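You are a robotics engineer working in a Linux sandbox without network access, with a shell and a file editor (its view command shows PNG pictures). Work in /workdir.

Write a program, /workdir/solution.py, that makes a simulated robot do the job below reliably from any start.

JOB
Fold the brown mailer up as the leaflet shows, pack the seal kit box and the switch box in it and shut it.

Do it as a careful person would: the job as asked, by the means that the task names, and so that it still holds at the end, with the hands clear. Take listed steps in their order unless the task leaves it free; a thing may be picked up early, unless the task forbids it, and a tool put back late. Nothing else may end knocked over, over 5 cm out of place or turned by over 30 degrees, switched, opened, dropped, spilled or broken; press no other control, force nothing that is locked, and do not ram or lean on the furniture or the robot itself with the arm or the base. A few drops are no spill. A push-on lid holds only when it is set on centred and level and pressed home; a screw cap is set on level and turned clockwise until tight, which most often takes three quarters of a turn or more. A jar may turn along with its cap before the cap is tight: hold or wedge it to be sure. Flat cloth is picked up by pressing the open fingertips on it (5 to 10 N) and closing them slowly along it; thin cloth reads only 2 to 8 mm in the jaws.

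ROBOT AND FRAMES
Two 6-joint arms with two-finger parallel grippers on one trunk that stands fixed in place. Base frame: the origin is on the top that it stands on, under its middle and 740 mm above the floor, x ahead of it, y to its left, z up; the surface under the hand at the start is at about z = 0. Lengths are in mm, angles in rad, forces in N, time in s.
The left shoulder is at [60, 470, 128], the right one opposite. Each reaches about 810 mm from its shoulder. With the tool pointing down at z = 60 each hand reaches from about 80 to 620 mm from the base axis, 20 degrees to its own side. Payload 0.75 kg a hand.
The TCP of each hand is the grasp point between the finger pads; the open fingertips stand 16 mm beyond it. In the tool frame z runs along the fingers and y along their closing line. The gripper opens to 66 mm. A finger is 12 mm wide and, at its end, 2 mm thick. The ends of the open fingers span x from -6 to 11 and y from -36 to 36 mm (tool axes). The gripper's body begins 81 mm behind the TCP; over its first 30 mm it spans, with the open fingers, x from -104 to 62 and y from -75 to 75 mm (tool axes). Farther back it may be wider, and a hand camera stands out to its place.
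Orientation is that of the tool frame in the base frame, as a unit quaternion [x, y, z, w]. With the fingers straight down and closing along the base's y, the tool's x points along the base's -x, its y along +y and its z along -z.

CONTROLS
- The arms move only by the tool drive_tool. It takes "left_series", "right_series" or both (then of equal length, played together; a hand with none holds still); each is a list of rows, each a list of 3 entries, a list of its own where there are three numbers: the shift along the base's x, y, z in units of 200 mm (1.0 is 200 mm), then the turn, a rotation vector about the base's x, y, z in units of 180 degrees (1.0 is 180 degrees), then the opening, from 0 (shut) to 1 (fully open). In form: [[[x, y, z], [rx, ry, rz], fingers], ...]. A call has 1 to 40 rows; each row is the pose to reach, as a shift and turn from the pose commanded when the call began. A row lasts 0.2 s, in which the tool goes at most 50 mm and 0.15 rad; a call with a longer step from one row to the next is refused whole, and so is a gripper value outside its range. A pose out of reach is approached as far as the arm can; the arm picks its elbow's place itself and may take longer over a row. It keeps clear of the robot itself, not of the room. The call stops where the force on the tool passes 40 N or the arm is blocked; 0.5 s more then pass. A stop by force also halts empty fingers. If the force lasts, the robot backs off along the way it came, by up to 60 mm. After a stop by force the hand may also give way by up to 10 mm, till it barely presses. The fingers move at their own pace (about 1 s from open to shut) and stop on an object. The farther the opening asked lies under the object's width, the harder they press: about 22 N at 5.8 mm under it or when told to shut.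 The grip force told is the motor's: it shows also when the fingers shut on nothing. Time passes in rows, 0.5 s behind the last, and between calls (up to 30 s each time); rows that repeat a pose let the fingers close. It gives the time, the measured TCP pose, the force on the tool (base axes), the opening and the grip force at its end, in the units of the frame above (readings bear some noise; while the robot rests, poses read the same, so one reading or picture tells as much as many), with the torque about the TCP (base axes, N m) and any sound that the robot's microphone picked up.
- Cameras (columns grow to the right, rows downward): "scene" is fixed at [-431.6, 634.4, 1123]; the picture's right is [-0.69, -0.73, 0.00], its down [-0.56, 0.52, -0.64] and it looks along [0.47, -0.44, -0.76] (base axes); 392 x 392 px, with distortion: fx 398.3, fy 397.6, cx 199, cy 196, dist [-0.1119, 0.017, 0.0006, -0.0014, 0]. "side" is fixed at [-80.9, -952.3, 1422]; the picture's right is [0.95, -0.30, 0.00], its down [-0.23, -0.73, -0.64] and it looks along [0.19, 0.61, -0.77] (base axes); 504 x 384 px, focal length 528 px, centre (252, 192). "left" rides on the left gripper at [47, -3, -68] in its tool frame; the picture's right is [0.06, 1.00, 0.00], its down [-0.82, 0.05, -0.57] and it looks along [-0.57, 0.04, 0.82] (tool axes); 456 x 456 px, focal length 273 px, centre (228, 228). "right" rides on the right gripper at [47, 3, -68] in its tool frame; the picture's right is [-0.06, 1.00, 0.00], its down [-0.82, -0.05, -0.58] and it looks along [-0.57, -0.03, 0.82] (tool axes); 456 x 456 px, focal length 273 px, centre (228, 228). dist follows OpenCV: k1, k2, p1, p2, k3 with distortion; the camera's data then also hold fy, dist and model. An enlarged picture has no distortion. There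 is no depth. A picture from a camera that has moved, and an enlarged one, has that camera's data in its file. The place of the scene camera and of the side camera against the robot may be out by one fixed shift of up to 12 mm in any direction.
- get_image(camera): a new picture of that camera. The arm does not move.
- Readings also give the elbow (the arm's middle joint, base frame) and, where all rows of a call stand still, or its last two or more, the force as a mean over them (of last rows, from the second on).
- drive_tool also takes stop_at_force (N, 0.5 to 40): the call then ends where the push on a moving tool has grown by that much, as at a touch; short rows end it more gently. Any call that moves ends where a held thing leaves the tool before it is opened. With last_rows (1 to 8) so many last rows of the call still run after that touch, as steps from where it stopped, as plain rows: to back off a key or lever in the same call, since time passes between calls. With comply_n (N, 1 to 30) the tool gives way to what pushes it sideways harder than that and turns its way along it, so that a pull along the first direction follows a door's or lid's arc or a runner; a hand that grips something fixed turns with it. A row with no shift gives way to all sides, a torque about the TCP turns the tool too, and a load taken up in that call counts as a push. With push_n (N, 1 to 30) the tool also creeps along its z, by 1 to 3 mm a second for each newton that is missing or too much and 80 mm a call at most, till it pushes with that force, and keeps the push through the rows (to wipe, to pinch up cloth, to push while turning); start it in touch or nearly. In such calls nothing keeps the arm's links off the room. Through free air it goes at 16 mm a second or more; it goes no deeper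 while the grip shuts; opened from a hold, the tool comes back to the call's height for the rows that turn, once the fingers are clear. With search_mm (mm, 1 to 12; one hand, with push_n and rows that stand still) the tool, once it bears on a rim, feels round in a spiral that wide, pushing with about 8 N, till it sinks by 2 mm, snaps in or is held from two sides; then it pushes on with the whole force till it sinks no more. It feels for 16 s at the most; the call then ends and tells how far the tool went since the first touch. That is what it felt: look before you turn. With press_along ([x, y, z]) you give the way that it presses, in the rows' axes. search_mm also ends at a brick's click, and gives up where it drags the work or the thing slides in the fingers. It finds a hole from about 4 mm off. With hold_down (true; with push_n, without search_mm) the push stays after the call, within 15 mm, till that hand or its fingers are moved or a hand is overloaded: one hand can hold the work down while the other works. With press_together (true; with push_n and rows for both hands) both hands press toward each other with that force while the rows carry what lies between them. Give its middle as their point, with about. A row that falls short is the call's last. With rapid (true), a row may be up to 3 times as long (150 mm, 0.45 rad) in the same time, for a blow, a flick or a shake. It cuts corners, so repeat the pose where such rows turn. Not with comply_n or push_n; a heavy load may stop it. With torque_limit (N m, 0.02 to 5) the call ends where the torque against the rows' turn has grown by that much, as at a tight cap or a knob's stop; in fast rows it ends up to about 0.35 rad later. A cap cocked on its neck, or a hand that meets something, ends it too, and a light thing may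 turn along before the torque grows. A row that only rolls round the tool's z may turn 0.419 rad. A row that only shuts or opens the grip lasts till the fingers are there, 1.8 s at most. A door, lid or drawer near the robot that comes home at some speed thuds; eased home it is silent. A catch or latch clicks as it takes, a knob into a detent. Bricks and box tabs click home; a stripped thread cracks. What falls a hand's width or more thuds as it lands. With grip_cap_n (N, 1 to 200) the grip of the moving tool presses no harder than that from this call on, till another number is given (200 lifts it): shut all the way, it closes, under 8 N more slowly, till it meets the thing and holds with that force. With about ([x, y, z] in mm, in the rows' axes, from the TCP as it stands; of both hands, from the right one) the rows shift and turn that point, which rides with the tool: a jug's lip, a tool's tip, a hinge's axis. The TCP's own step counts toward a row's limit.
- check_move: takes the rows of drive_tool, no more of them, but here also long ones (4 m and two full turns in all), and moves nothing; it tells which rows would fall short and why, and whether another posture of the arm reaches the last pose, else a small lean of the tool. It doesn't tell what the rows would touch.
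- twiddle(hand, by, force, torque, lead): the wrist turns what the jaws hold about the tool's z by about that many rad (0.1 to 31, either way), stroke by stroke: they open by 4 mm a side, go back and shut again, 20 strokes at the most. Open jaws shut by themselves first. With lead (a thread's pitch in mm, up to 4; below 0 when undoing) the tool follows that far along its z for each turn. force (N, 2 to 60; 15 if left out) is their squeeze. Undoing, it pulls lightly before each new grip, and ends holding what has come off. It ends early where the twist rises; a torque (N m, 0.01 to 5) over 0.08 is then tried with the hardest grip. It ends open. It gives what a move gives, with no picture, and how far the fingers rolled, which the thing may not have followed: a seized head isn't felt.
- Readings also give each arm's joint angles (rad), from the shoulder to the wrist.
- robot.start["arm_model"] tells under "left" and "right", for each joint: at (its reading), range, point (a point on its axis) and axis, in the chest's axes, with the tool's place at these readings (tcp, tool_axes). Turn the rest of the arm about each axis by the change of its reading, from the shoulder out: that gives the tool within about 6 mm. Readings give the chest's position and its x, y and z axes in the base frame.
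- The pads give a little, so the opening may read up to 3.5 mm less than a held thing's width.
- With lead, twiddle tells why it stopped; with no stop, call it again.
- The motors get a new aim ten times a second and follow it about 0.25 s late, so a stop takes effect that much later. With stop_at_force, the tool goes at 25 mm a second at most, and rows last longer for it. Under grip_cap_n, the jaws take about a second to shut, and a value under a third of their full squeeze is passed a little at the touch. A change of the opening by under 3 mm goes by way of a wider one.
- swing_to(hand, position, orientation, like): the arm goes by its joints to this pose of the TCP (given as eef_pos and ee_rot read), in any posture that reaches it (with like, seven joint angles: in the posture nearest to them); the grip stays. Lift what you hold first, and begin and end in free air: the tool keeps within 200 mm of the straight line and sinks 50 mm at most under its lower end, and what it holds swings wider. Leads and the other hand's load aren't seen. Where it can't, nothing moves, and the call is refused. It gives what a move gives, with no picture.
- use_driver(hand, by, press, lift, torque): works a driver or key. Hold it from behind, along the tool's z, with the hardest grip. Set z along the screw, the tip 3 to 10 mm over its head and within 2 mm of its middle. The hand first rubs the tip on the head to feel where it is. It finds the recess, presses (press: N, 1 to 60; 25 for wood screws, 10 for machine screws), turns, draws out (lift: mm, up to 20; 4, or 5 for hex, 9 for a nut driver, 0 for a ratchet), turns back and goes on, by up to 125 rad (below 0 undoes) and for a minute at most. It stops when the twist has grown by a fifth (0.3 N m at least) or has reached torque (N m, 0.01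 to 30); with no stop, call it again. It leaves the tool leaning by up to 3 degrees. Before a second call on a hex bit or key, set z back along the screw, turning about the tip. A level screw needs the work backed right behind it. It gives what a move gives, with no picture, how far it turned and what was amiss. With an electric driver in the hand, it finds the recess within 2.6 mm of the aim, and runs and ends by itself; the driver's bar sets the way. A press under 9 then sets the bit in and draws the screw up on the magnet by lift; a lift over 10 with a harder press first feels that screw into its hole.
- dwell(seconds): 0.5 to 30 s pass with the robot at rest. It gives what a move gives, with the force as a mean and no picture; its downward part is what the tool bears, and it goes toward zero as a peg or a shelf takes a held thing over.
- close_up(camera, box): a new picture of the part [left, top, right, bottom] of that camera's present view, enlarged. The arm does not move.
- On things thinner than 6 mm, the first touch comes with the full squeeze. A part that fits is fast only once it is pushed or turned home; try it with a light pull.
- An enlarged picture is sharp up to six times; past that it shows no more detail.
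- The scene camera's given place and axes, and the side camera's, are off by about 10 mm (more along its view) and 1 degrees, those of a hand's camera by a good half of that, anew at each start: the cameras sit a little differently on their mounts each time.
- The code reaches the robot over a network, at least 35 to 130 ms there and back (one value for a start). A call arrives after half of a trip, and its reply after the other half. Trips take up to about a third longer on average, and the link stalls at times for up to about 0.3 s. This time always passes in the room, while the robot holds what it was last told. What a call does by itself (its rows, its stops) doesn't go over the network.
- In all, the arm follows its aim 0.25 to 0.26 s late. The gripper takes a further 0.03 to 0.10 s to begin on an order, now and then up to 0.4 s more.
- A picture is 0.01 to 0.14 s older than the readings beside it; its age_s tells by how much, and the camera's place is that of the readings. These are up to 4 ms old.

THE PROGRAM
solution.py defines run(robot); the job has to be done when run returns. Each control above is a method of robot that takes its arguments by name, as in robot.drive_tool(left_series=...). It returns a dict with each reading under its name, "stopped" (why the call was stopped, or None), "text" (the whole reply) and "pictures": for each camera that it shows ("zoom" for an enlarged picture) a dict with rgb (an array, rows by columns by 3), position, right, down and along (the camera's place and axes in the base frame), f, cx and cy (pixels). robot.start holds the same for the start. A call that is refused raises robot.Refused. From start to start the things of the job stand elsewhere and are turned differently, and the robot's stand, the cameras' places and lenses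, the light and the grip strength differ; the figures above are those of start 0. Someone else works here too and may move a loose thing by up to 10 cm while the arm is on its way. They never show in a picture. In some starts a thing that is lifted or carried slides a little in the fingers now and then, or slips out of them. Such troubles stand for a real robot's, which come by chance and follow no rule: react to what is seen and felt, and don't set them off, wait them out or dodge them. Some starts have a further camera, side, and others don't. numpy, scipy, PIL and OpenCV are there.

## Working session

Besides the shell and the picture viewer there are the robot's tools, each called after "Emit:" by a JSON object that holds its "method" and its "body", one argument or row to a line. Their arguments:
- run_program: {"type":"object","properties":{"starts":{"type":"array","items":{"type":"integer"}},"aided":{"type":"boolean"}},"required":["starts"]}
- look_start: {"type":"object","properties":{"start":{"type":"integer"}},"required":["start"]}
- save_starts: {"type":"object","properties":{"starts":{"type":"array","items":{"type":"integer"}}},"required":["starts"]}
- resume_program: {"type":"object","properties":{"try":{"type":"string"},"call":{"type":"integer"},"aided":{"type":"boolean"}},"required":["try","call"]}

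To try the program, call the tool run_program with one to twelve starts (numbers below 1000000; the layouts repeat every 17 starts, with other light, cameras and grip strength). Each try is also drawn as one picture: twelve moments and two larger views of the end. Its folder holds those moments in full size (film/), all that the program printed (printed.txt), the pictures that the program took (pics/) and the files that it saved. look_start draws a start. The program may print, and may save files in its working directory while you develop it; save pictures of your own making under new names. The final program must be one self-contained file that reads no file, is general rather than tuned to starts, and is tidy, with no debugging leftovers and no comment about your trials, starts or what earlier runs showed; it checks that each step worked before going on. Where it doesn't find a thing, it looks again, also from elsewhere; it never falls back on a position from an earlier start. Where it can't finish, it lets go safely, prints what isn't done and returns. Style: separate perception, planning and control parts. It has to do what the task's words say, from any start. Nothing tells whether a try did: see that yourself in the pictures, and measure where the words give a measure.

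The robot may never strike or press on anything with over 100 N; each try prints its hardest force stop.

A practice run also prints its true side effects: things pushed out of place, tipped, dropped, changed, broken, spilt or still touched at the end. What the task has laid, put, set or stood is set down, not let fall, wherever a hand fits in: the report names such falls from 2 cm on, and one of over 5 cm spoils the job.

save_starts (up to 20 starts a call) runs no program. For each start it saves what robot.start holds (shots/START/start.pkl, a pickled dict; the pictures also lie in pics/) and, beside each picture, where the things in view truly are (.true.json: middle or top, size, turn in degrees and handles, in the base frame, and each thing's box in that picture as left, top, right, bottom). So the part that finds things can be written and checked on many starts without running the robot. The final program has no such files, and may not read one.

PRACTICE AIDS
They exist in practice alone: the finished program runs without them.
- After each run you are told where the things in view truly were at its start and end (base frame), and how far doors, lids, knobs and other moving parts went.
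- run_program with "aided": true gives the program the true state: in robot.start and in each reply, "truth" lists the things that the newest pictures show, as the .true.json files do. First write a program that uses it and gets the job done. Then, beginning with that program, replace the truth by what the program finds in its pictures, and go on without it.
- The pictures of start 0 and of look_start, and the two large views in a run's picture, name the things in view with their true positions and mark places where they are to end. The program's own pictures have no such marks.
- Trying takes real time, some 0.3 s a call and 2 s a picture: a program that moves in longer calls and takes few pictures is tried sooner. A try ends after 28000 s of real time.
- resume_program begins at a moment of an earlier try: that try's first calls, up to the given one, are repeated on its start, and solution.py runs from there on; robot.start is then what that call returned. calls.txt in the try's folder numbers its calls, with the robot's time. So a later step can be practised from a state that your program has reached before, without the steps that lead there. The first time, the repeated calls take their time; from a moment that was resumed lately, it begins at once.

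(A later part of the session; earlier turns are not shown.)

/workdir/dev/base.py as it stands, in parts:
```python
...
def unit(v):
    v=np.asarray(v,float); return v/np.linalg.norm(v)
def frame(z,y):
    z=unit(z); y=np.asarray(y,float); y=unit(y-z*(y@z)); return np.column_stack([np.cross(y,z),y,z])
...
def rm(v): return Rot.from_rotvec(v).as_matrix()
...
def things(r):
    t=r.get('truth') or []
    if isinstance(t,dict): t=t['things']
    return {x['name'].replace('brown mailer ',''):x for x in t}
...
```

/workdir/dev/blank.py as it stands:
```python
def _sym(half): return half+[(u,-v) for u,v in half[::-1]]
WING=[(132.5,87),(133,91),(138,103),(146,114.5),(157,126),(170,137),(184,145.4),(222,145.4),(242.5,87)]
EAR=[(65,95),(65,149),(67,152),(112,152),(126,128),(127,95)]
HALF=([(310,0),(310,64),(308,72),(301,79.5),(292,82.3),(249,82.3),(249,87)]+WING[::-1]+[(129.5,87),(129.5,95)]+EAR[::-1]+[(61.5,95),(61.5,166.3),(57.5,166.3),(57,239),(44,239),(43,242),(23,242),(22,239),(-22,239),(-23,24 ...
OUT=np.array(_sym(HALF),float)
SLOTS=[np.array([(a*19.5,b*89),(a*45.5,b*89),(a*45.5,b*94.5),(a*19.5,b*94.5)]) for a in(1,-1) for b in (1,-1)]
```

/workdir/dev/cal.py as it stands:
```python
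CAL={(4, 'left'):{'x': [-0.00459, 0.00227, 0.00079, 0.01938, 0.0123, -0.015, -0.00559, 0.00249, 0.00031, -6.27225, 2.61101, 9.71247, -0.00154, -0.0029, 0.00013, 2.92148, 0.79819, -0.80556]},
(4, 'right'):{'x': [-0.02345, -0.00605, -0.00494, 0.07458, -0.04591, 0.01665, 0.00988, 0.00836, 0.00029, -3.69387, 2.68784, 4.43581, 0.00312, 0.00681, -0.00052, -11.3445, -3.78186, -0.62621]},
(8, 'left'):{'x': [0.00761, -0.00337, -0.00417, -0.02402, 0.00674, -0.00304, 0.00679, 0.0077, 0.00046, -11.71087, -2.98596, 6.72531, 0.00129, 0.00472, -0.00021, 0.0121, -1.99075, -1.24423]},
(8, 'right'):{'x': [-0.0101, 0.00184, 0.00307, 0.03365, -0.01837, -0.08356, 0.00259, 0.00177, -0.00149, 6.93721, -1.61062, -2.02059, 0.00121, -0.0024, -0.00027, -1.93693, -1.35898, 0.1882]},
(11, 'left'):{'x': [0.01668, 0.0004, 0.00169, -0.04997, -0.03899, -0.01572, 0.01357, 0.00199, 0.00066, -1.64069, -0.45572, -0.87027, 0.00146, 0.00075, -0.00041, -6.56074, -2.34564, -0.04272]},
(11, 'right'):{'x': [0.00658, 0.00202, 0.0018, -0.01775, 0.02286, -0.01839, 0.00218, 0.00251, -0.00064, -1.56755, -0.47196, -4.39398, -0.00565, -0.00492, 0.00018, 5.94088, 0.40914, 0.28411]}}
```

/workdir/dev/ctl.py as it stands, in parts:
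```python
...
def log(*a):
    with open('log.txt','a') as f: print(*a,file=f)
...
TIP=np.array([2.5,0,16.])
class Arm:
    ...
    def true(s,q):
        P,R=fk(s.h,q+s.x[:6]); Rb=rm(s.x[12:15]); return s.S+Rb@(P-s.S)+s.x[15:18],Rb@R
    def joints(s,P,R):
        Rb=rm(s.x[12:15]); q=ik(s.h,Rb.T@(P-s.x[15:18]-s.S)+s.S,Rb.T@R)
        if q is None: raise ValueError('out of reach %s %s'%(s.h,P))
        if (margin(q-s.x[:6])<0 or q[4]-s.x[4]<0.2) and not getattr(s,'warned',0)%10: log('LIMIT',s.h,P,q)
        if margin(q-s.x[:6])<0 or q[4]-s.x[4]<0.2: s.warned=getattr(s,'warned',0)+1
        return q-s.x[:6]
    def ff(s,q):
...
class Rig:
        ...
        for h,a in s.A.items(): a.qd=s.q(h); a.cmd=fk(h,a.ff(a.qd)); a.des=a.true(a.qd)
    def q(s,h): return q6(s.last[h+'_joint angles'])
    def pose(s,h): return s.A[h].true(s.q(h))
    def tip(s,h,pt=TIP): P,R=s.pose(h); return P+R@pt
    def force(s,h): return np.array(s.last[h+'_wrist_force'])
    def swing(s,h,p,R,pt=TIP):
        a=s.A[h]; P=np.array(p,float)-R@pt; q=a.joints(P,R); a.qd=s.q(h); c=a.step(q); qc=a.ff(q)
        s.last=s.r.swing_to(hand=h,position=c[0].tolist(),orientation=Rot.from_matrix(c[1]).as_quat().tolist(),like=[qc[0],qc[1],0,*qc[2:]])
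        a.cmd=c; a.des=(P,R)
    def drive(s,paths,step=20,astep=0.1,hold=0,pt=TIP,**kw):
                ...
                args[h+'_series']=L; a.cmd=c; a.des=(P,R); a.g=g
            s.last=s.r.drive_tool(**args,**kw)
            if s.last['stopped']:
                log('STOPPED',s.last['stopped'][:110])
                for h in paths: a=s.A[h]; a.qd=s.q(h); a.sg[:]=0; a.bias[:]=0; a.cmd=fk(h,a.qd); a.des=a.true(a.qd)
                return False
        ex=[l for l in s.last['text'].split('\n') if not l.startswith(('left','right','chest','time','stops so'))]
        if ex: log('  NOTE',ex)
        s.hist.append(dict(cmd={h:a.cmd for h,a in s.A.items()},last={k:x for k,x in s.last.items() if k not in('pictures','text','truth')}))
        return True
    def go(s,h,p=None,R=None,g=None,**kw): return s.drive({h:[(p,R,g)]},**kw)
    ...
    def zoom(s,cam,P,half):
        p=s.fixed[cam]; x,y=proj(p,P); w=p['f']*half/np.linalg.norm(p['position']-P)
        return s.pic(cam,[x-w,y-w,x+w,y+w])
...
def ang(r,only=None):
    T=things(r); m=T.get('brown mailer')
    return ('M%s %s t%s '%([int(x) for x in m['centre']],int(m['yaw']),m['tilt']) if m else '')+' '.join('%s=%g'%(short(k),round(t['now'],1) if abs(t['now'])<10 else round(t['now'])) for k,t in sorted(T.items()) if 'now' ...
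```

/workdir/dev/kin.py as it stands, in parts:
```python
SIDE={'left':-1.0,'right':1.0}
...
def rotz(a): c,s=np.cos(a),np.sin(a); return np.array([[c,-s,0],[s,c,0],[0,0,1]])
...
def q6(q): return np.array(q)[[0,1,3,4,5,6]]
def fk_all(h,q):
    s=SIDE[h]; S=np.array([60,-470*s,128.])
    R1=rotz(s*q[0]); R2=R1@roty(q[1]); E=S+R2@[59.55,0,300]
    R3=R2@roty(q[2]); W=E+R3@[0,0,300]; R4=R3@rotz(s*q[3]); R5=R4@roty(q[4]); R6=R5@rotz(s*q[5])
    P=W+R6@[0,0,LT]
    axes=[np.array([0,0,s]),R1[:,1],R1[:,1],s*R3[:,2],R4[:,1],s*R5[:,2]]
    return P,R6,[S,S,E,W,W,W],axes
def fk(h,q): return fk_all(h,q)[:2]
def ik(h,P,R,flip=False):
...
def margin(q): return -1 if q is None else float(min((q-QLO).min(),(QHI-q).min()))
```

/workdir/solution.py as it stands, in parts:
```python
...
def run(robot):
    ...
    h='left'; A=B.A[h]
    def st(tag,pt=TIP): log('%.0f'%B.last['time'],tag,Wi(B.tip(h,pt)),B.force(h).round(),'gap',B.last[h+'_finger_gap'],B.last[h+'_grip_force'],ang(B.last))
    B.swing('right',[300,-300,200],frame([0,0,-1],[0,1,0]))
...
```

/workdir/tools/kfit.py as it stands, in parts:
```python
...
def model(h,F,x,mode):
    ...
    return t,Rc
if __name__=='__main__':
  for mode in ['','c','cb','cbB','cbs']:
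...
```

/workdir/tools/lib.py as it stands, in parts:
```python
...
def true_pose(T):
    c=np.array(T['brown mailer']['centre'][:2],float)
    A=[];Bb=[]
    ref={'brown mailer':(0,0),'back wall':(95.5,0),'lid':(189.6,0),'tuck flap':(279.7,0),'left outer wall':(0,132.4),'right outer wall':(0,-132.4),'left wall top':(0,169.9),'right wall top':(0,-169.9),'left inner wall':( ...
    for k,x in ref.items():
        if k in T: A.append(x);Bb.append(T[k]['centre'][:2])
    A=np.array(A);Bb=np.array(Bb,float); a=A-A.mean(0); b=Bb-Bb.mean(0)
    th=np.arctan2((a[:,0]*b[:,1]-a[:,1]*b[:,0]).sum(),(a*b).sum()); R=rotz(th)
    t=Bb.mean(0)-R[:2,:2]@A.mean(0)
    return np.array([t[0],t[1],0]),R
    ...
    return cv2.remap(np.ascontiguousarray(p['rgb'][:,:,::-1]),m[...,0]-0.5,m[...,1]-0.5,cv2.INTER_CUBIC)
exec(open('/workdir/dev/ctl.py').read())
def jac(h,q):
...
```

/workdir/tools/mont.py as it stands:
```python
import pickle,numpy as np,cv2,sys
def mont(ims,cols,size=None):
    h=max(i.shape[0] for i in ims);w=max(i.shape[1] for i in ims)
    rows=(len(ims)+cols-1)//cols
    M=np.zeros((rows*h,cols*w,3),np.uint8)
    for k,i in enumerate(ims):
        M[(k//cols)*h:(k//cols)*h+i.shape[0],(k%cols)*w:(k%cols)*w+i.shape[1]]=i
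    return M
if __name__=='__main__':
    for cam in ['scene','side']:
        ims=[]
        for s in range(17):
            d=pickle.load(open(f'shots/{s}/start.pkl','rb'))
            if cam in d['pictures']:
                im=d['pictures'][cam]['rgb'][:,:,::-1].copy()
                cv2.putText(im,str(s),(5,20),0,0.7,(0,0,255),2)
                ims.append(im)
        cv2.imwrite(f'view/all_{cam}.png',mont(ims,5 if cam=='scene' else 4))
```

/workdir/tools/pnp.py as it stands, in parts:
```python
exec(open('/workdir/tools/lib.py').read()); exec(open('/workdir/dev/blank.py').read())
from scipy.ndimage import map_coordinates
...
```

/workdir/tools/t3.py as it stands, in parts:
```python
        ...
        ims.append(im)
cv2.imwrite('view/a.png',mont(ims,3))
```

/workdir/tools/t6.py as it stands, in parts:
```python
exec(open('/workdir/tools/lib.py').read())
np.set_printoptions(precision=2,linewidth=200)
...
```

```bash
cd /workdir; cat > tools/layouts.py <<'EOF'
exec(open('/workdir/tools/lib.py').read()); exec(open('/workdir/dev/blank.py').read())
def truth(s):
    T={}
    for f in glob.glob(f'/workdir/shots/{s}/pics/*.true.json'):
        for t in json.load(open(f))['things']: T[t['name'].replace('brown mailer ','')]=t
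    return T
def rect(t,sz=None):
    a,b=(sz or t['size'][:2]); R=rotz(np.radians(t['yaw']))[:2,:2]
    return np.array([[a,b],[a,-b],[-a,-b],[-a,b]])/2@R.T+t['centre'][:2]
if __name__=='__main__':
  ims=[]
  for s in range(17):
    T=truth(s); im=np.full((260,370,3),255,np.uint8); k=.25
    px=lambda P:np.round(np.c_[185-k*np.array(P)[:,1],215-k*np.array(P)[:,0]]).astype(np.int32)
    c,M=true_pose(T); cv2.fillPoly(im,[px(OUT@M[:2,:2].T+c[:2])],(120,180,220))
    for n,t in T.items():
        if 'size' in t and 'centre' in t and n!='brown mailer': cv2.polylines(im,[px(rect(t))],True,(0,0,200) if 'box' in n else (0,0,0))
    for p,r in (((0,0),50),((60,470),70),((60,-470),70)): cv2.circle(im,tuple(px([p])[0]),int(r*k),(90,90,90),1)
    for x in (200,400): cv2.line(im,*map(tuple,px([(x,700),(x,-700)])),(220,220,220))
    cv2.putText(im,str(s),(5,20),0,.6,(0,0,0),2); ims.append(im)
    L=T.get('mailer leaflet'); print(s,c[:2].round(),round(np.degrees(np.arctan2(M[1,0],M[0,0]))),L and (L['centre'][:2],L['yaw']),[(T[n]['centre'][:2],T[n]['yaw']) for n in('seal kit box','switch box') if n in T])
  cv2.imwrite('view/a.png',mont(ims,4))
EOF
python tools/layouts.py
```

```text
0 [143. 189.] -27 ([557.0, 275.0], -80.0) [([547.0, -54.0], -113.0), ([108.0, -165.0], 169.0)]
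1 [ 82. 182.] -11 ([551.0, 142.0], -89.0) [([326.0, -86.0], -62.0), ([188.0, -144.0], 117.0)]
2 [ 82. 188.] 11 ([553.0, 84.0], -87.0) [([211.0, -99.0], 115.0), ([132.0, -270.0], -127.0)]
3 [125. 156.] -15 ([551.0, 41.0], -90.0) [([416.0, -326.0], 2.0), ([240.0, -191.0], -142.0)]
4 [162. 155.] 4 ([592.0, 127.0], -91.0) [([463.0, -213.0], 146.0), ([209.0, -170.0], -57.0)]
5 [125. 182.] -11 ([555.0, 252.0], -84.0) [([406.0, -217.0], -101.0), ([340.0, -40.0], -179.0)]
6 [112. 167.] -15 ([527.0, 259.0], -93.0) [([366.0, -305.0], 7.0), ([299.0, -63.0], 157.0)]
7 [141. 142.] -17 ([601.0, 129.0], -91.0) [([421.0, 5.0], -151.0), ([334.0, -280.0], -82.0)]
8 [133.  65.] 7 ([556.0, 91.0], -102.0) [([520.0, -277.0], 65.0), ([172.0, -226.0], 140.0)]
9 [132. 111.] -4 ([561.0, 190.0], -89.0) [([592.0, -302.0], -86.0), ([360.0, -72.0], 12.0)]
10 [ 98. 174.] 29 ([554.0, 166.0], -86.0) [([350.0, -30.0], 21.0), ([353.0, -274.0], -153.0)]
11 [149. 117.] 17 ([542.0, 269.0], -80.0) [([509.0, -143.0], 15.0), ([363.0, -149.0], 144.0)]
12 [117. 144.] 6 ([550.0, 92.0], -105.0) [([609.0, -262.0], 22.0), ([283.0, -120.0], -173.0)]
13 [150. 200.] -35 ([610.0, 148.0], -90.0) [([365.0, -125.0], -134.0), ([147.0, -182.0], 30.0)]
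14 [252. -17.] 148 None [([119.0, 280.0], 3.0), ([182.0, 430.0], 98.0)]
15 [174. 175.] -14 None [([343.0, -131.0], 17.0), ([274.0, -260.0], 27.0)]
16 [ 84. 179.] -34 ([588.0, 90.0], -89.0) [([416.0, -77.0], -118.0), ([265.0, -206.0], -25.0)]
```

View /workdir/view/a.png

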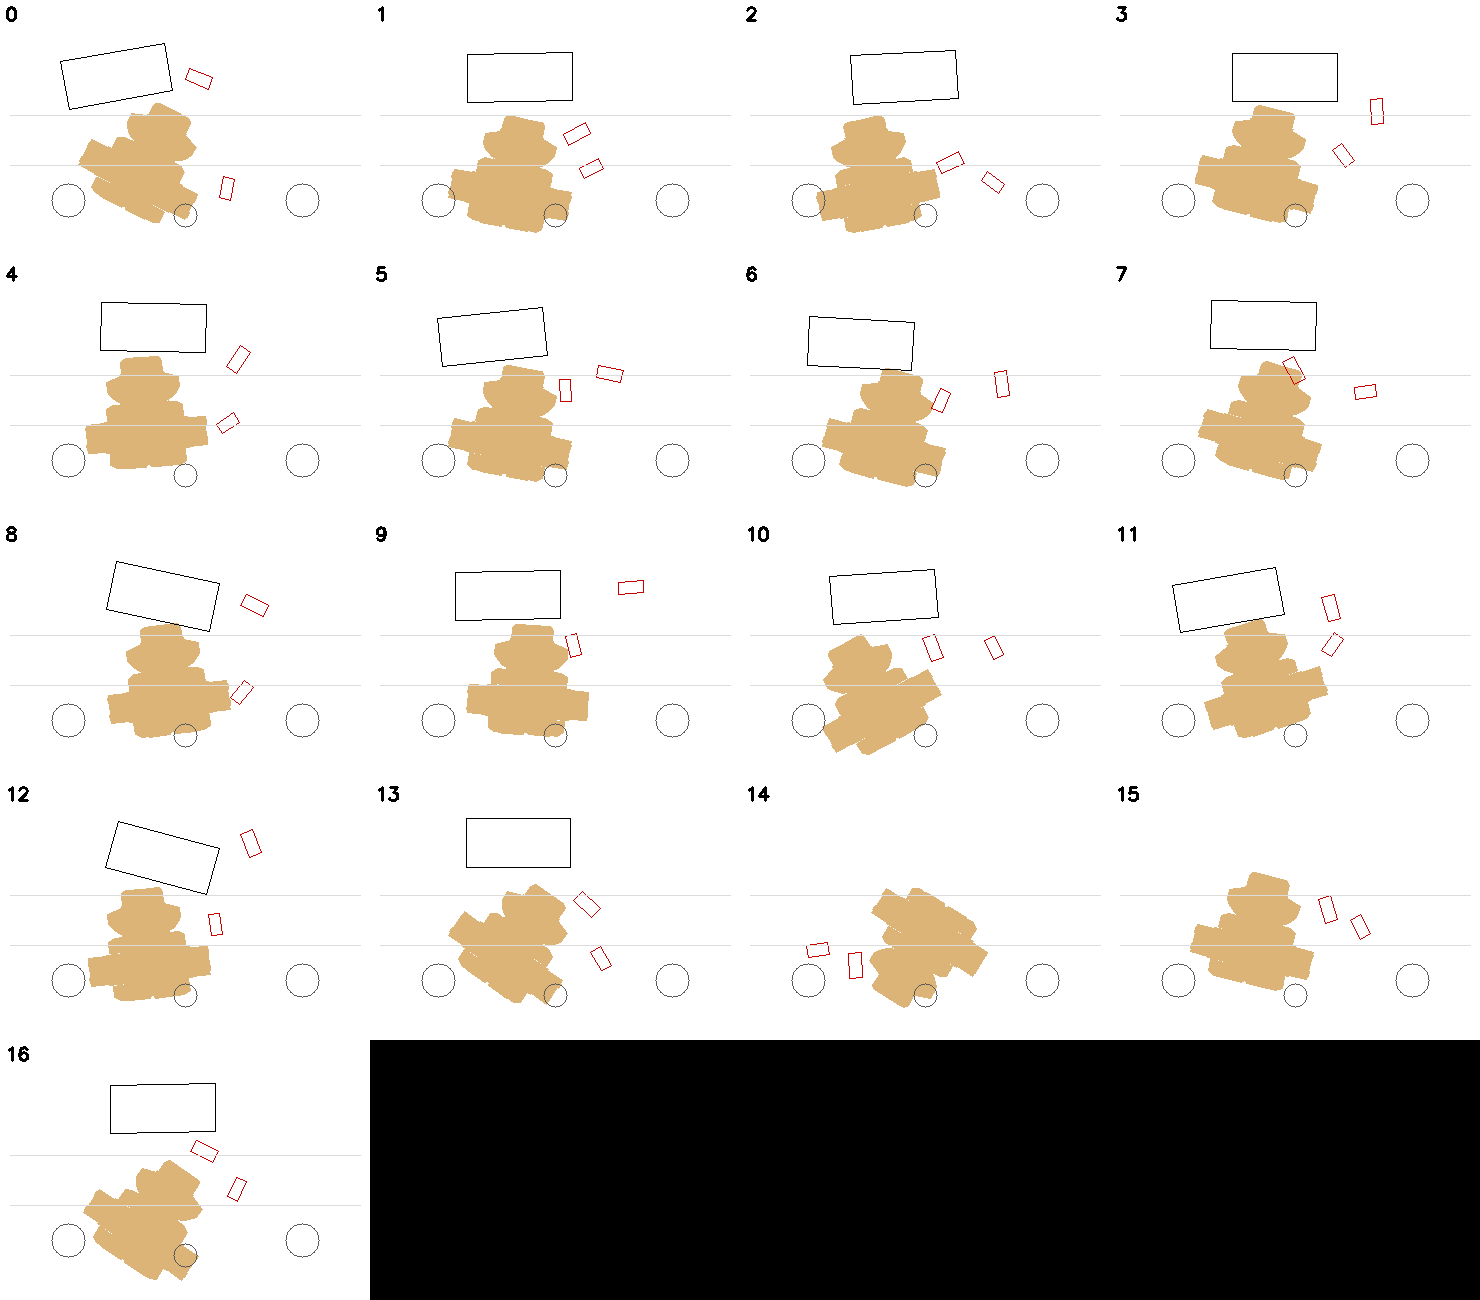

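```bash
cd /workdir; cat > dev/model.py <<'EOF'
def box_poly(u0,u1,v0,v1): return [(u0,v0),(u1,v0),(u1,v1),(u0,v1)]
def mirrored(poly,su,sv): return [(su*u,sv*v) for u,v in poly]
def both_halves(half): return half+[(u,-v) for u,v in half[::-1]]
def panel_table():
    """name -> (parent, outward direction, distance of the crease from the middle, outline)"""
    T={'base':(None,None,0,box_poly(-61.5,61.5,-98.3,98.3)),
       'back':('base',(1,0),61.5,box_poly(61.5,129.5,-95,95)),
       'lid':('back',(1,0),129.5,box_poly(129.5,249,-87,87)),
       'tuck':('lid',(1,0),249,both_halves([(310,64),(308,72),(301,79.5),(292,82.3),(249,82.3)])),
       'front':('base',(-1,0),61.5,both_halves([(-61.5,95),(-129,95),(-129,10),(-122,7)]))}
    inner=[(57,173.2),(57,239),(44,239),(43,242),(23,242),(22,239)]
    for n,s in (('left',1),('right',-1)):
        T[n+' wing']=('lid',(0,s),87,mirrored(WING,1,s))
        T[n+' back ear']=('back',(0,s),95,mirrored(EAR,1,s))
        T[n+' front ear']=('front',(0,s),95,mirrored(EAR,-1,s))
        T[n+' outer']=('base',(0,s),98.3,mirrored(box_poly(-61.5,61.5,98.3,166.3),1,s))
        T[n+' top']=(n+' outer',(0,s),166.3,mirrored(box_poly(-57.5,57.5,166.3,173.2),1,s))
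        T[n+' inner']=(n+' top',(0,s),173.2,mirrored(inner,1,s)+mirrored(inner[::-1],-1,s))
    return T
PANELS=panel_table()
TRUTH_NAME={'back':'back wall','front':'front wall','lid':'lid','tuck':'tuck flap'}
for _n in ('left','right'):
    TRUTH_NAME.update({_n+' wing':_n+' lid wing',_n+' back ear':_n+' back ear',_n+' front ear':_n+' front ear',_n+' outer':_n+' outer wall',_n+' top':_n+' wall top',_n+' inner':_n+' inner wall'})
def panel_frames(A):
    F={'base':(np.eye(3),np.zeros(3))}
    for n,(par,d,off,_) in PANELS.items():
        if par is None: continue
        d=np.array([*d,0.]); R=rm(np.cross(d,[0,0,1])*np.radians(A.get(n,0))); h=d*off+[0,0,1.5]
        Rp,tp=F[par]; F[n]=(Rp@R,tp+Rp@(h-R@h))
    return F
def hull_points(V,step=8):
    from scipy.spatial import ConvexHull
    V=np.array(V,float); out=[]
    for a,b,c in V[ConvexHull(V).simplices]:
        n=int(max(np.linalg.norm(b-a),np.linalg.norm(c-a),np.linalg.norm(c-b))/step)+1
        out+=[a+(b-a)*i/n+(c-a)*j/n for i in range(n+1) for j in range(n+1-i)]
    out=np.array(out); _,k=np.unique(np.round(out/(step/2)),axis=0,return_index=True); return np.vstack([out[k],V])
def cuboid(x,y,z): return [(a,b,c) for a in x for b in y for c in z]
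def finger_hull(gap,s):
    return [(2.5+a*min(6+.305*d,27),s*(gap/2+y),16-d) for d in (0,70,90) for a in(-1,1) for y in (.087*d,2+.4*d)]
BODY={'rail':cuboid((-28,28),(-75,75),(-81,-111)),'cam':cuboid((35,66),(-20,20),(-60,-100)),'d405':cuboid((-110,-20),(-25,25),(-81,-150)),'motor':cuboid((-35,35),(-35,35),(-111,-215))}
EOF
cat > tools/dry.py <<'EOF'
# offline kinematic dry run: python tools/dry.py START [draw indices]
import sys; exec(open('/workdir/tools/layouts.py').read().split("if __name__")[0])
SOL=open('/workdir/solution.py').read(); exec(SOL)
from scipy.spatial import cKDTree, ConvexHull
S=int(sys.argv[1]); os.makedirs('/tmp/dry',exist_ok=True); os.chdir('/tmp/dry'); open('log.txt','w').close()
BP={k:hull_points(v,10) for k,v in BODY.items()}; F0=hull_points(finger_hull(0,1),6)
def grip_pts(P,R,gap):
    f=F0+[0,gap/2,0]; parts=dict(BP,finger=np.vstack([f,f*[1,-1,1]])); return {k:P+v@R.T for k,v in parts.items()}
def poly_pts(poly,st=4):
    poly=np.array(poly,np.float32); g=np.mgrid[poly[:,0].min():poly[:,0].max()+1:st,poly[:,1].min():poly[:,1].max()+1:st].reshape(2,-1).T
    return np.array([(u,v,1.5) for u,v in g if cv2.pointPolygonTest(poly,(float(u),float(v)),False)>=0])
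PP={n:poly_pts(t[3]) for n,t in PANELS.items()}
class Fake:
    class Refused(Exception): pass
    def __init__(s):
        s.start=pickle.load(open(f'/workdir/shots/{S}/start.pkl','rb')); s.T=truth(S)
        s.start['truth']=[dict(t) for t in s.T.values()]; s.q={h:q6(s.start[h+'_joint angles']) for h in SIDE}; s.gap={h:66. for h in SIDE}; s.t=0; s.n=0; s.frames=[]; s.angles={}; s.dry=True
        s.box=true_pose(s.T); s.cal={h:Arm(h,CAL.get((S,h),{'x':[0]*18})['x']) for h in SIDE}
    def reply(s):
        r=dict(s.start); r.update(stopped=None,text='',time=s.t)
        for h in SIDE:
            q=s.q[h]; r[h+'_joint angles']=[q[0],q[1],0,*q[2:]]; r[h+'_finger_gap']=s.gap[h]
        return r
    def solve(s,h,P,R,ref):
        c=[q for q in (ik(h,P,R),ik(h,P,R,True)) if q is not None]
        if not c: print('  UNREACHABLE',h,P); return ref
        return min(c,key=lambda q:np.abs(q-ref).sum())
    def clear(s,hs):
        G={}; out={}
        for h in SIDE:
            P,R=s.cal[h].true(s.q[h]-(0)); G[h]=grip_pts(P,R,s.gap[h]); _,_,pts,_=fk_all(h,s.q[h])
            G[h]['arm']=np.vstack([np.linspace(pts[2],pts[3],16),np.linspace(pts[0],pts[2],10)])
        rad=lambda k:35 if k=='arm' else 0
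        c,M=s.box; F=panel_frames(s.angles)
        trees={n:cKDTree((PP[n]@F[n][0].T+F[n][1])@M.T+c) for n in PANELS if (PP[n]@F[n][0].T+F[n][1])[:,2].max()>5}
        L=s.T.get('mailer leaflet')
        for h in hs:
            o='left' if h=='right' else 'right'; to={k:cKDTree(v) for k,v in G[o].items()}
            for k,v in G[h].items():
                def put(n,d): 
                    if d<out.get(n,(1e9,))[0]: out[n]=(d,h[0]+'.'+k)
                if k!='finger': put('table',v[:,2].min()-rad(k))
                put('mast',np.hypot(v[:,0],v[:,1]).min()-22-rad(k))
                if k!='arm': put('base',(np.hypot(v[:,0]-60,np.abs(v[:,1])-470)-70+np.maximum(v[:,2]-170,0)).min())
                for k2,t in to.items(): put('hands',t.query(v)[0].min()-rad(k)-rad(k2))
                if L:
                    w=(v-[*L['centre'][:2],0])@rotz(np.radians(L['yaw'])); d=np.maximum(np.maximum(np.abs(w[:,0])-210,(np.abs(w[:,1])-96+w[:,2]*.36)*.94),w[:,2]-265); put('leaflet',d.min()-rad(k))
                vv=v if k!='finger' else v[np.linalg.norm(v-s.cal[h].true(s.q[h])[0],axis=1)>s.gap[h]/2+25]
                for n,t in trees.items(): put(n,t.query(vv)[0].min()-rad(k)-1.5)
        return out
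    def report(s,kind,Q,out):
        s.n+=1; txt=''
        for h,q in Q.items():
            q=np.array(q); txt+=' %s q=%s marg %.2f |q4| %.2f step %.2f'%(h[0],np.array2string(q[-1],precision=1),min(margin(x) for x in q),np.abs(q[:,4]).min(),np.abs(np.diff(q,axis=0)).max() if len(q)>1 else 0)
        print(s.n,kind,txt,' '.join('%s:%d(%s)'%(k,d,w) for k,(d,w) in out.items() if d<(40 if k in('hands','mast','leaflet','base') else 12)))
        s.frames.append(({h:(*s.cal[h].true(s.q[h]),s.gap[h],fk_all(h,s.q[h])[2]) for h in SIDE},dict(s.angles),s.box))
    def swing_to(s,hand,position,orientation,like=None):
        s.q[hand]=s.solve(hand,np.array(position),Rot.from_quat(orientation).as_matrix(),q6(like) if like else s.q[hand]); s.report('swing',{hand:[s.q[hand]]},s.clear([hand])); return s.reply()
    def drive_tool(s,**kw):
        hs=[h for h in SIDE if h+'_series' in kw]; base={h:fk(h,s.q[h]) for h in hs}; Q={h:[s.q[h]] for h in hs}; out={}
        n=len(kw[hs[0]+'_series']); s.t+=.2*n+.6
        for i in range(n):
            for h in hs:
                d,r,g=kw[h+'_series'][i]; s.q[h]=s.solve(h,base[h][0]+200*np.array(d),rm(np.pi*np.array(r))@base[h][1],s.q[h]); Q[h].append(s.q[h]); s.gap[h]=66*g
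            if i%3==2 or i==n-1:
                for k,v in s.clear(hs).items():
                    if (k not in PANELS or i==n-1) and v[0]<out.get(k,(1e9,))[0]: out[k]=v
        s.report('drive%d'%n,Q,out); return s.reply()
    def dwell(s,seconds): return s.reply()
    def get_image(s,camera): return dict(pictures={camera:s.start['pictures'].get(camera)},truth=s.start['truth'])
    def close_up(s,camera,box): return dict(pictures={'zoom':s.start['pictures'].get(camera)},truth=s.start['truth'])
def draw(fr,tag):
    H,A,(c,M)=fr; F=panel_frames(A); ims=[]
    for ax in ([[0,-1,0],[-1,0,0]],[[1,0,0],[0,0,-1]],[[0,-1,0],[0,0,-1]]):
        ax=np.array(ax,float); im=np.full((230 if ax[1,2] else 330,420,3),255,np.uint8); o=np.array([210,200 if ax[1,2] else 190])
        px=lambda P:np.round(((np.array(P)-c)@M)@ax.T*.55+o).astype(np.int32)
        for n,t in PANELS.items():
            P=np.c_[np.array(t[3]),np.full(len(t[3]),1.5)]@F[n][0].T+F[n][1]; cv2.polylines(im,[px(P@M.T+c)],True,(0,110,200),1,cv2.LINE_AA)
        for h,(P,R,gap,pts) in H.items():
            col=(200,0,0) if h=='left' else (0,140,0)
            for V in list(BODY.values())+[finger_hull(gap,1),finger_hull(gap,-1)]: cv2.polylines(im,[cv2.convexHull(px(P+np.array(V)@R.T))],True,col,1,cv2.LINE_AA)
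            cv2.polylines(im,[px([pts[0],pts[2],pts[3]])],False,col,2)
        cv2.line(im,*map(tuple,px([(0,0,0),(0,0,500)])),(90,90,90),12)
        ims.append(im)
    im=np.vstack(ims); cv2.putText(im,tag,(5,20),0,.6,(0,0,0),2); return im
R_=Fake(); run(R_)
if len(sys.argv)>2:
    cv2.imwrite('/workdir/view/a.png',mont([draw(R_.frames[int(i)-1],i) for i in sys.argv[2].split(',')],4))
EOF
python - <<'EOF'
import re
s=open('/workdir/dev/ctl.py').read()
s=s.replace("""        Rb=rm(s.x[12:15]); q=ik(s.h,Rb.T@(P-s.x[15:18]-s.S)+s.S,Rb.T@R)
        if q is None: raise ValueError('out of reach %s %s'%(s.h,P))
        if (margin(q-s.x[:6])<0 or q[4]-s.x[4]<0.2) and not getattr(s,'warned',0)%10: log('LIMIT',s.h,P,q)
        if margin(q-s.x[:6])<0 or q[4]-s.x[4]<0.2: s.warned=getattr(s,'warned',0)+1
        return q-s.x[:6]""","""        Rb=rm(s.x[12:15]); Q=[ik(s.h,Rb.T@(P-s.x[15:18]-s.S)+s.S,Rb.T@R,f) for f in (False,True)]
        if Q[0] is None: raise ValueError('out of reach %s %s'%(s.h,P))
        q=Q[flip] if flip is not None else min(Q,key=lambda q:np.abs(q-s.x[:6]-s.qd).sum())
        return q-s.x[:6]""").replace("def joints(s,P,R):","def joints(s,P,R,flip=None):")
s=s.replace("def swing(s,h,p,R,pt=TIP):","def swing(s,h,p,R,pt=TIP,flip=0):").replace("q=a.joints(P,R); a.qd=s.q(h)","q=a.joints(P,R,flip); a.qd=s.q(h)")
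open('/workdir/dev/ctl.py','w').write(s)
EOF
cat > dev/e6.py <<'EOF'
def rad(a): return np.radians(a)
def aim(d,x):
    z=-unit(d); x=np.array(x,float); x=unit(x-z*(x@z)); return np.column_stack([x,np.cross(z,x),z])
class Exp:
    def __init__(s,robot,S):
        s.r=robot; s.B=Rig(robot,{h:CAL[S,h]['x'] for h in SIDE}); s.B.fixed=robot.start['pictures']; s.locate(robot.start)
    def locate(s,r=None):
        s.c,s.M=true_pose(things(r or s.B.last))
    def W(s,*p): return s.c+s.M@np.array(p[0] if len(p)==1 else p,float)
    def st(s,tag,h,pt=TIP):
        B=s.B; log('%.0f'%B.last['time'],tag,s.M.T@(B.tip(h,pt)-s.c),(s.M.T@B.force(h)).round(),'gap',B.last[h+'_finger_gap'],B.last[h+'_grip_force'],ang(B.last))
    def expect(s,**A):
        if getattr(s.r,'dry',0): s.r.angles.update({k.replace('_',' '):v for k,v in A.items()})
    def look(s,half=220):
        for cam in s.B.fixed:
            if cam in('scene','side'): s.B.zoom(cam,s.W(40,0,50),half)
    def span(s,h,hinge,n,r,xs,amax=45,swing=True):
        B=s.B; A=B.A[h]; n=np.array([*n,0.]); hinge=np.array([*hinge,0.]); Z=np.array([0,0,1.])
        x=np.array([*xs,0.]); sy=np.sign(np.cross(-Z,x)@n)
        def RR(t): return s.M@aim(Z*np.cos(rad(t))-n*np.sin(rad(t)),x)
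        G=min(66,r+6); F=np.array([2.5,-sy*(G/2+.5),16]); P=lambda d,z: s.W(hinge+n*(r+d-G-1)+Z*z)
        if swing: B.swing(h,P(4,90),RR(-2.6),pt=F)
        B.drive({h:[(P(4,90),RR(-2.6),G/66),(P(4,15),),(P(4,7),),(P(4,3.6),)]},pt=F); s.st('hover',h,F)
        B.go(h,P(-1,3.6),pt=F,step=2); s.st('in',h,F)
        A.load=np.array([0,0,-16.]); B.go(h,P(-1,3),RR(-2.2),pt=F); s.st('load',h,F)
        B.go(h,None,None,(G-2)/66,pt=F,hold=1,grip_cap_n=8); s.st('grip',h,F)
        way=[]
        for a in np.arange(5,amax+1,5):
            way.append((P(-1,3+1.5*np.sin(rad(a))),RR(a-2.2),(G-2-a*.08)/66))
        B.drive({h:way[:3]},pt=F); s.st('a15',h,F)
        B.drive({h:way[3:]},pt=F); s.st('amax',h,F)
        A.load=np.zeros(3); B.go(h,P(-1,8),None,1.0,pt=F); s.st('open',h,F)
        B.drive({h:[(P(2,50),),(P(2,90),RR(0))]},pt=F); s.st('up',h,F)
    def hold(s,h,p,d,x,swing=True,load=16):
        B=s.B; R=s.M@aim(d,x); p=np.array([*p,3.])
        if swing: B.swing(h,s.W(p+[0,0,110]),R)
        B.drive({h:[(s.W(p+[0,0,110]),R,0),(s.W(p+[0,0,15]),),(s.W(p+[0,0,6]),),(s.W(p+[0,0,1]),)]})
        B.A[h].load=np.array([0,0,-load]); B.go(h); s.st('hold',h)
def arc(r,a,v): return np.array([61.5+r*np.cos(rad(a))+2*np.sin(rad(a)),v,1.5+r*np.sin(rad(a))-2*np.cos(rad(a))])
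def run(robot):
    E=Exp(robot,8); B=E.B; W=E.W; M=E.M; h='left'
    B.swing('right',[250,-250,200],frame([0,0,-1],[0,1,0]))
    E.span(h,(203,87),(0,1),58.4,(-1,0)); E.expect(left_wing=20); E.locate(); M=E.M
    E.hold('right',(-35,-40),(-.1,-.3,1),(0,-1,0))
    B.drive({h:[(W(203,165,90),M@aim((0,.5,1),(1,-1,0)) if 0 else None,0),(W(203,165,60),M@aim((0,1,.9),(-1,0,0))),(W(203,165,8),),(W(203,138,8),)]}); E.st('under',h)
    steps=[(141,15,130,(0,1,.6),(-1,0,0),dict(back=10,left_wing=30)),
           (138,32,110,(.1,1,.25),(-1,0,-.4),dict(back=27,lid=5)),
           (130,50,80,(.35,1,.1),(-1,0,-.8),dict(back=43,lid=14,left_wing=22)),
           (110,75,65,(.6,1,.2),(-.5,0,-1),dict(back=68,lid=17)),
           (75,90,60,(.7,1,.35),(0,0,-1),dict(back=90,lid=6)),
           (52,105,55,(.8,1,.6),(0,0,-1),dict(back=105,lid=0)),
           (52,120,55,(.8,1,.9),(0,0,-1),dict(back=120,lid=-15)),
           (52,132,55,(.8,.9,1.1),(0,0,-1),dict(back=132,lid=-35)),
           (52,145,55,(.8,.8,1.3),(0,0,-1),dict(back=145,lid=-50))]
    for r,a,v,d,x,A in steps:
        E.expect(**A); B.go(h,W(arc(r,a,v)),M@aim(d,x),step=12); E.st('a%d'%a,h)
        if a in(32,75,120,145): E.look()
    B.drive({h:[(W(arc(55,120,55)),),(W(arc(60,90,55)),M@aim((.8,1,.6),(0,0,-1))),(W(arc(60,60,160)),)]}); E.st('rel',h); E.look()
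    B.last=robot.dwell(seconds=10); E.st('dwell',h)
EOF
cat > tools/mk.sh <<'EOF'
#!/bin/bash
cd /workdir; cat dev/base.py dev/kin.py dev/cal.py dev/ctl.py dev/blank.py dev/model.py "$@" > solution.py
EOF
tools/mk.sh dev/e6.py; python tools/dry.py 8 13,15,18,22
```

```text
1 swing  r q=[ 0.9 -0.2  1.8 -0.   1.5  0.9] marg 0.68 |q4| 1.52 step 0.00 
2 swing  l q=[0.8 0.1 1.9 0.1 1.1 0.9] marg 1.07 |q4| 1.13 step 0.00 
3 drive7  l q=[0.8 0.2 2.  0.1 0.9 0.9] marg 0.99 |q4| 0.85 step 0.06 
4 drive3  l q=[0.8 0.2 2.  0.1 0.9 0.9] marg 0.98 |q4| 0.85 step 0.02 
5 drive1  l q=[0.8 0.3 2.  0.  0.9 0.9] marg 0.96 |q4| 0.87 step 0.02 
6 drive2  l q=[0.8 0.3 2.  0.  0.9 0.9] marg 0.96 |q4| 0.87 step 0.00 
7 drive3  l q=[ 0.9  0.4  1.8 -0.1  1.2  1.1] marg 0.85 |q4| 0.87 step 0.10 
8 drive6  l q=[ 1.   0.7  1.3 -0.3  1.8  1.2] marg 0.43 |q4| 1.17 step 0.10 
9 drive1  l q=[ 1.   0.6  1.3 -0.3  1.8  1.1] marg 0.40 |q4| 1.77 step 0.06 
10 drive11  l q=[0.8 0.1 1.8 0.  1.2 0.9] marg 0.31 |q4| 1.18 step 0.10 
11 swing  r q=[ 1.5  0.3  1.5 -0.1  1.  -0.1] marg 0.94 |q4| 1.01 step 0.00 mast:-5(r.rail)
12 drive8  r q=[ 1.5  0.4  1.7 -0.1  0.7 -0.1] marg 0.79 |q4| 0.70 step 0.06 mast:-6(r.rail)
13 drive1  r q=[ 1.5  0.4  1.7 -0.1  0.7 -0.1] marg 0.77 |q4| 0.70 step 0.02 mast:-7(r.rail)
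14 drive17  l q=[ 0.3  0.2  2.5  1.5  0.7 -0.8] marg 0.59 |q4| 0.73 step 0.21 
15 drive3  l q=[ 0.3  0.1  2.5  1.7  0.9 -1. ] marg 0.59 |q4| 0.73 step 0.07 
16 drive5  l q=[ 0.3  0.2  2.5  1.8  1.2 -1.5] marg 0.57 |q4| 0.92 step 0.12 left wing:1(l.finger)
17 drive5  l q=[ 0.4  0.3  2.4  1.7  1.4 -1.8] marg 0.60 |q4| 1.24 step 0.07 left wing:0(l.finger)
18 drive6  l q=[ 0.5  0.2  2.4  1.6  1.4 -2.2] marg 0.71 |q4| 1.37 step 0.07 lid:10(l.finger) left wing:4(l.finger)
19 drive5  l q=[ 0.6  0.2  2.4  1.6  1.3 -2.6] marg 0.42 |q4| 1.26 step 0.09 back:5(l.finger) lid:9(l.finger) left wing:7(l.finger) left back ear:6(l.finger)
20 drive3  l q=[ 0.7  0.2  2.4  1.5  1.1 -2.5] marg 0.42 |q4| 1.12 step 0.05 
21 drive2  l q=[ 0.8  0.1  2.4  1.4  0.9 -2.4] marg 0.51 |q4| 0.95 step 0.10 
22 drive2  l q=[ 0.9  0.1  2.3  1.2  0.9 -2.2] marg 0.70 |q4| 0.86 step 0.08 tuck:7(l.d405)
23 drive2  l q=[ 0.9  0.1  2.3  1.1  0.8 -2.1] marg 0.78 |q4| 0.81 step 0.08 hands:39(l.d405) tuck:0(l.d405)
24 drive13  l q=[ 0.3  0.2  2.5  1.1  1.3 -2.7] marg 0.40 |q4| 0.81 step 0.13 
```

View /workdir/view/a.png

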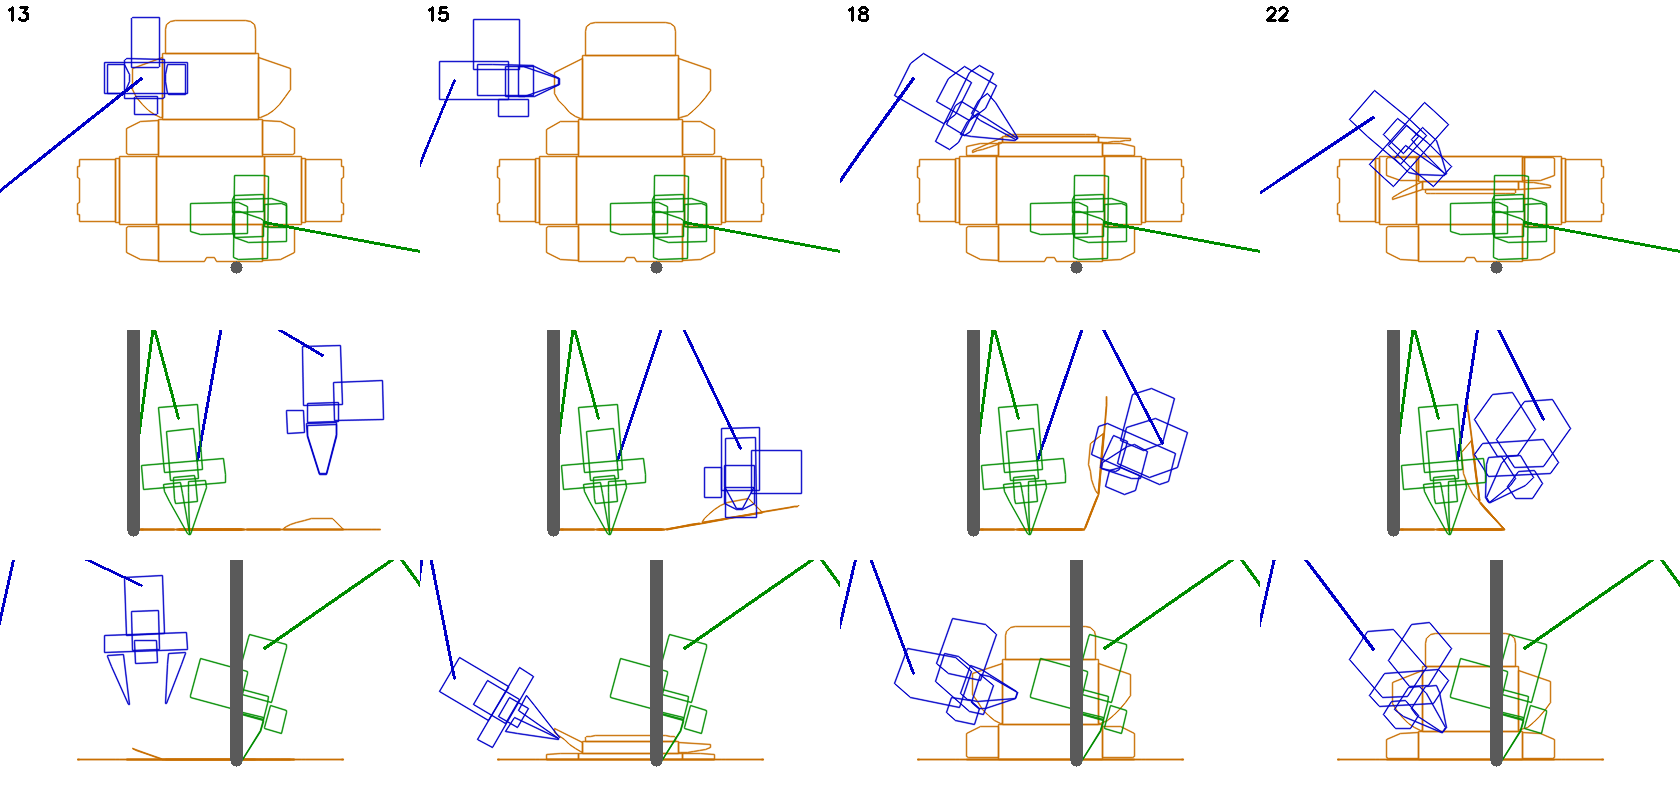

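```bash
cd /workdir; python - <<'EOF'
import cv2,sys,glob; sys.path.insert(0,'tools')
from mont import mont
ims=[]
for f in ['shots/8/pics/000_scene.png','shots/11/pics/000_side.png','shots/14/pics/000_scene.png']:
    im=cv2.imread(f); ims.append(cv2.resize(im,None,fx=1.3,fy=1.3,interpolation=cv2.INTER_CUBIC))
cv2.imwrite('view/a.png',mont(ims,3))
EOF
```

```text
(no output)
```

View /workdir/view/a.png

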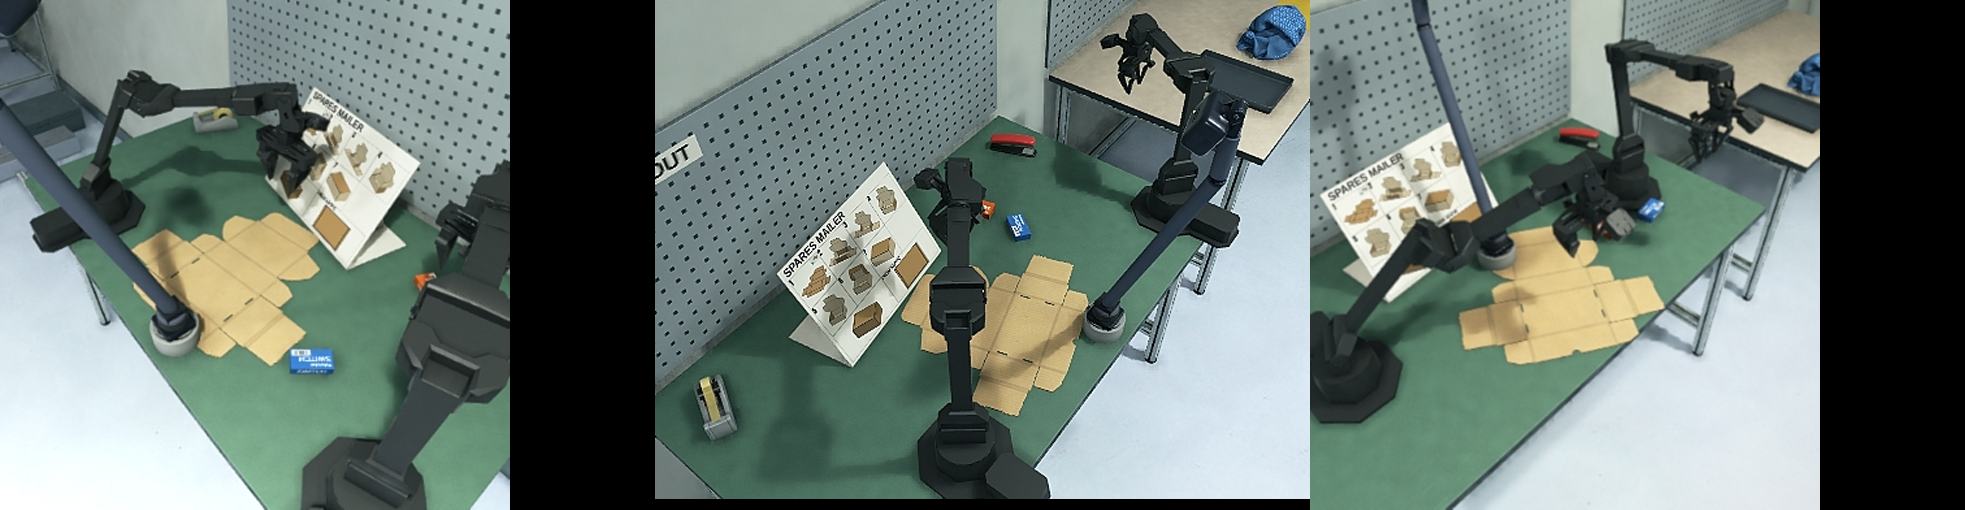

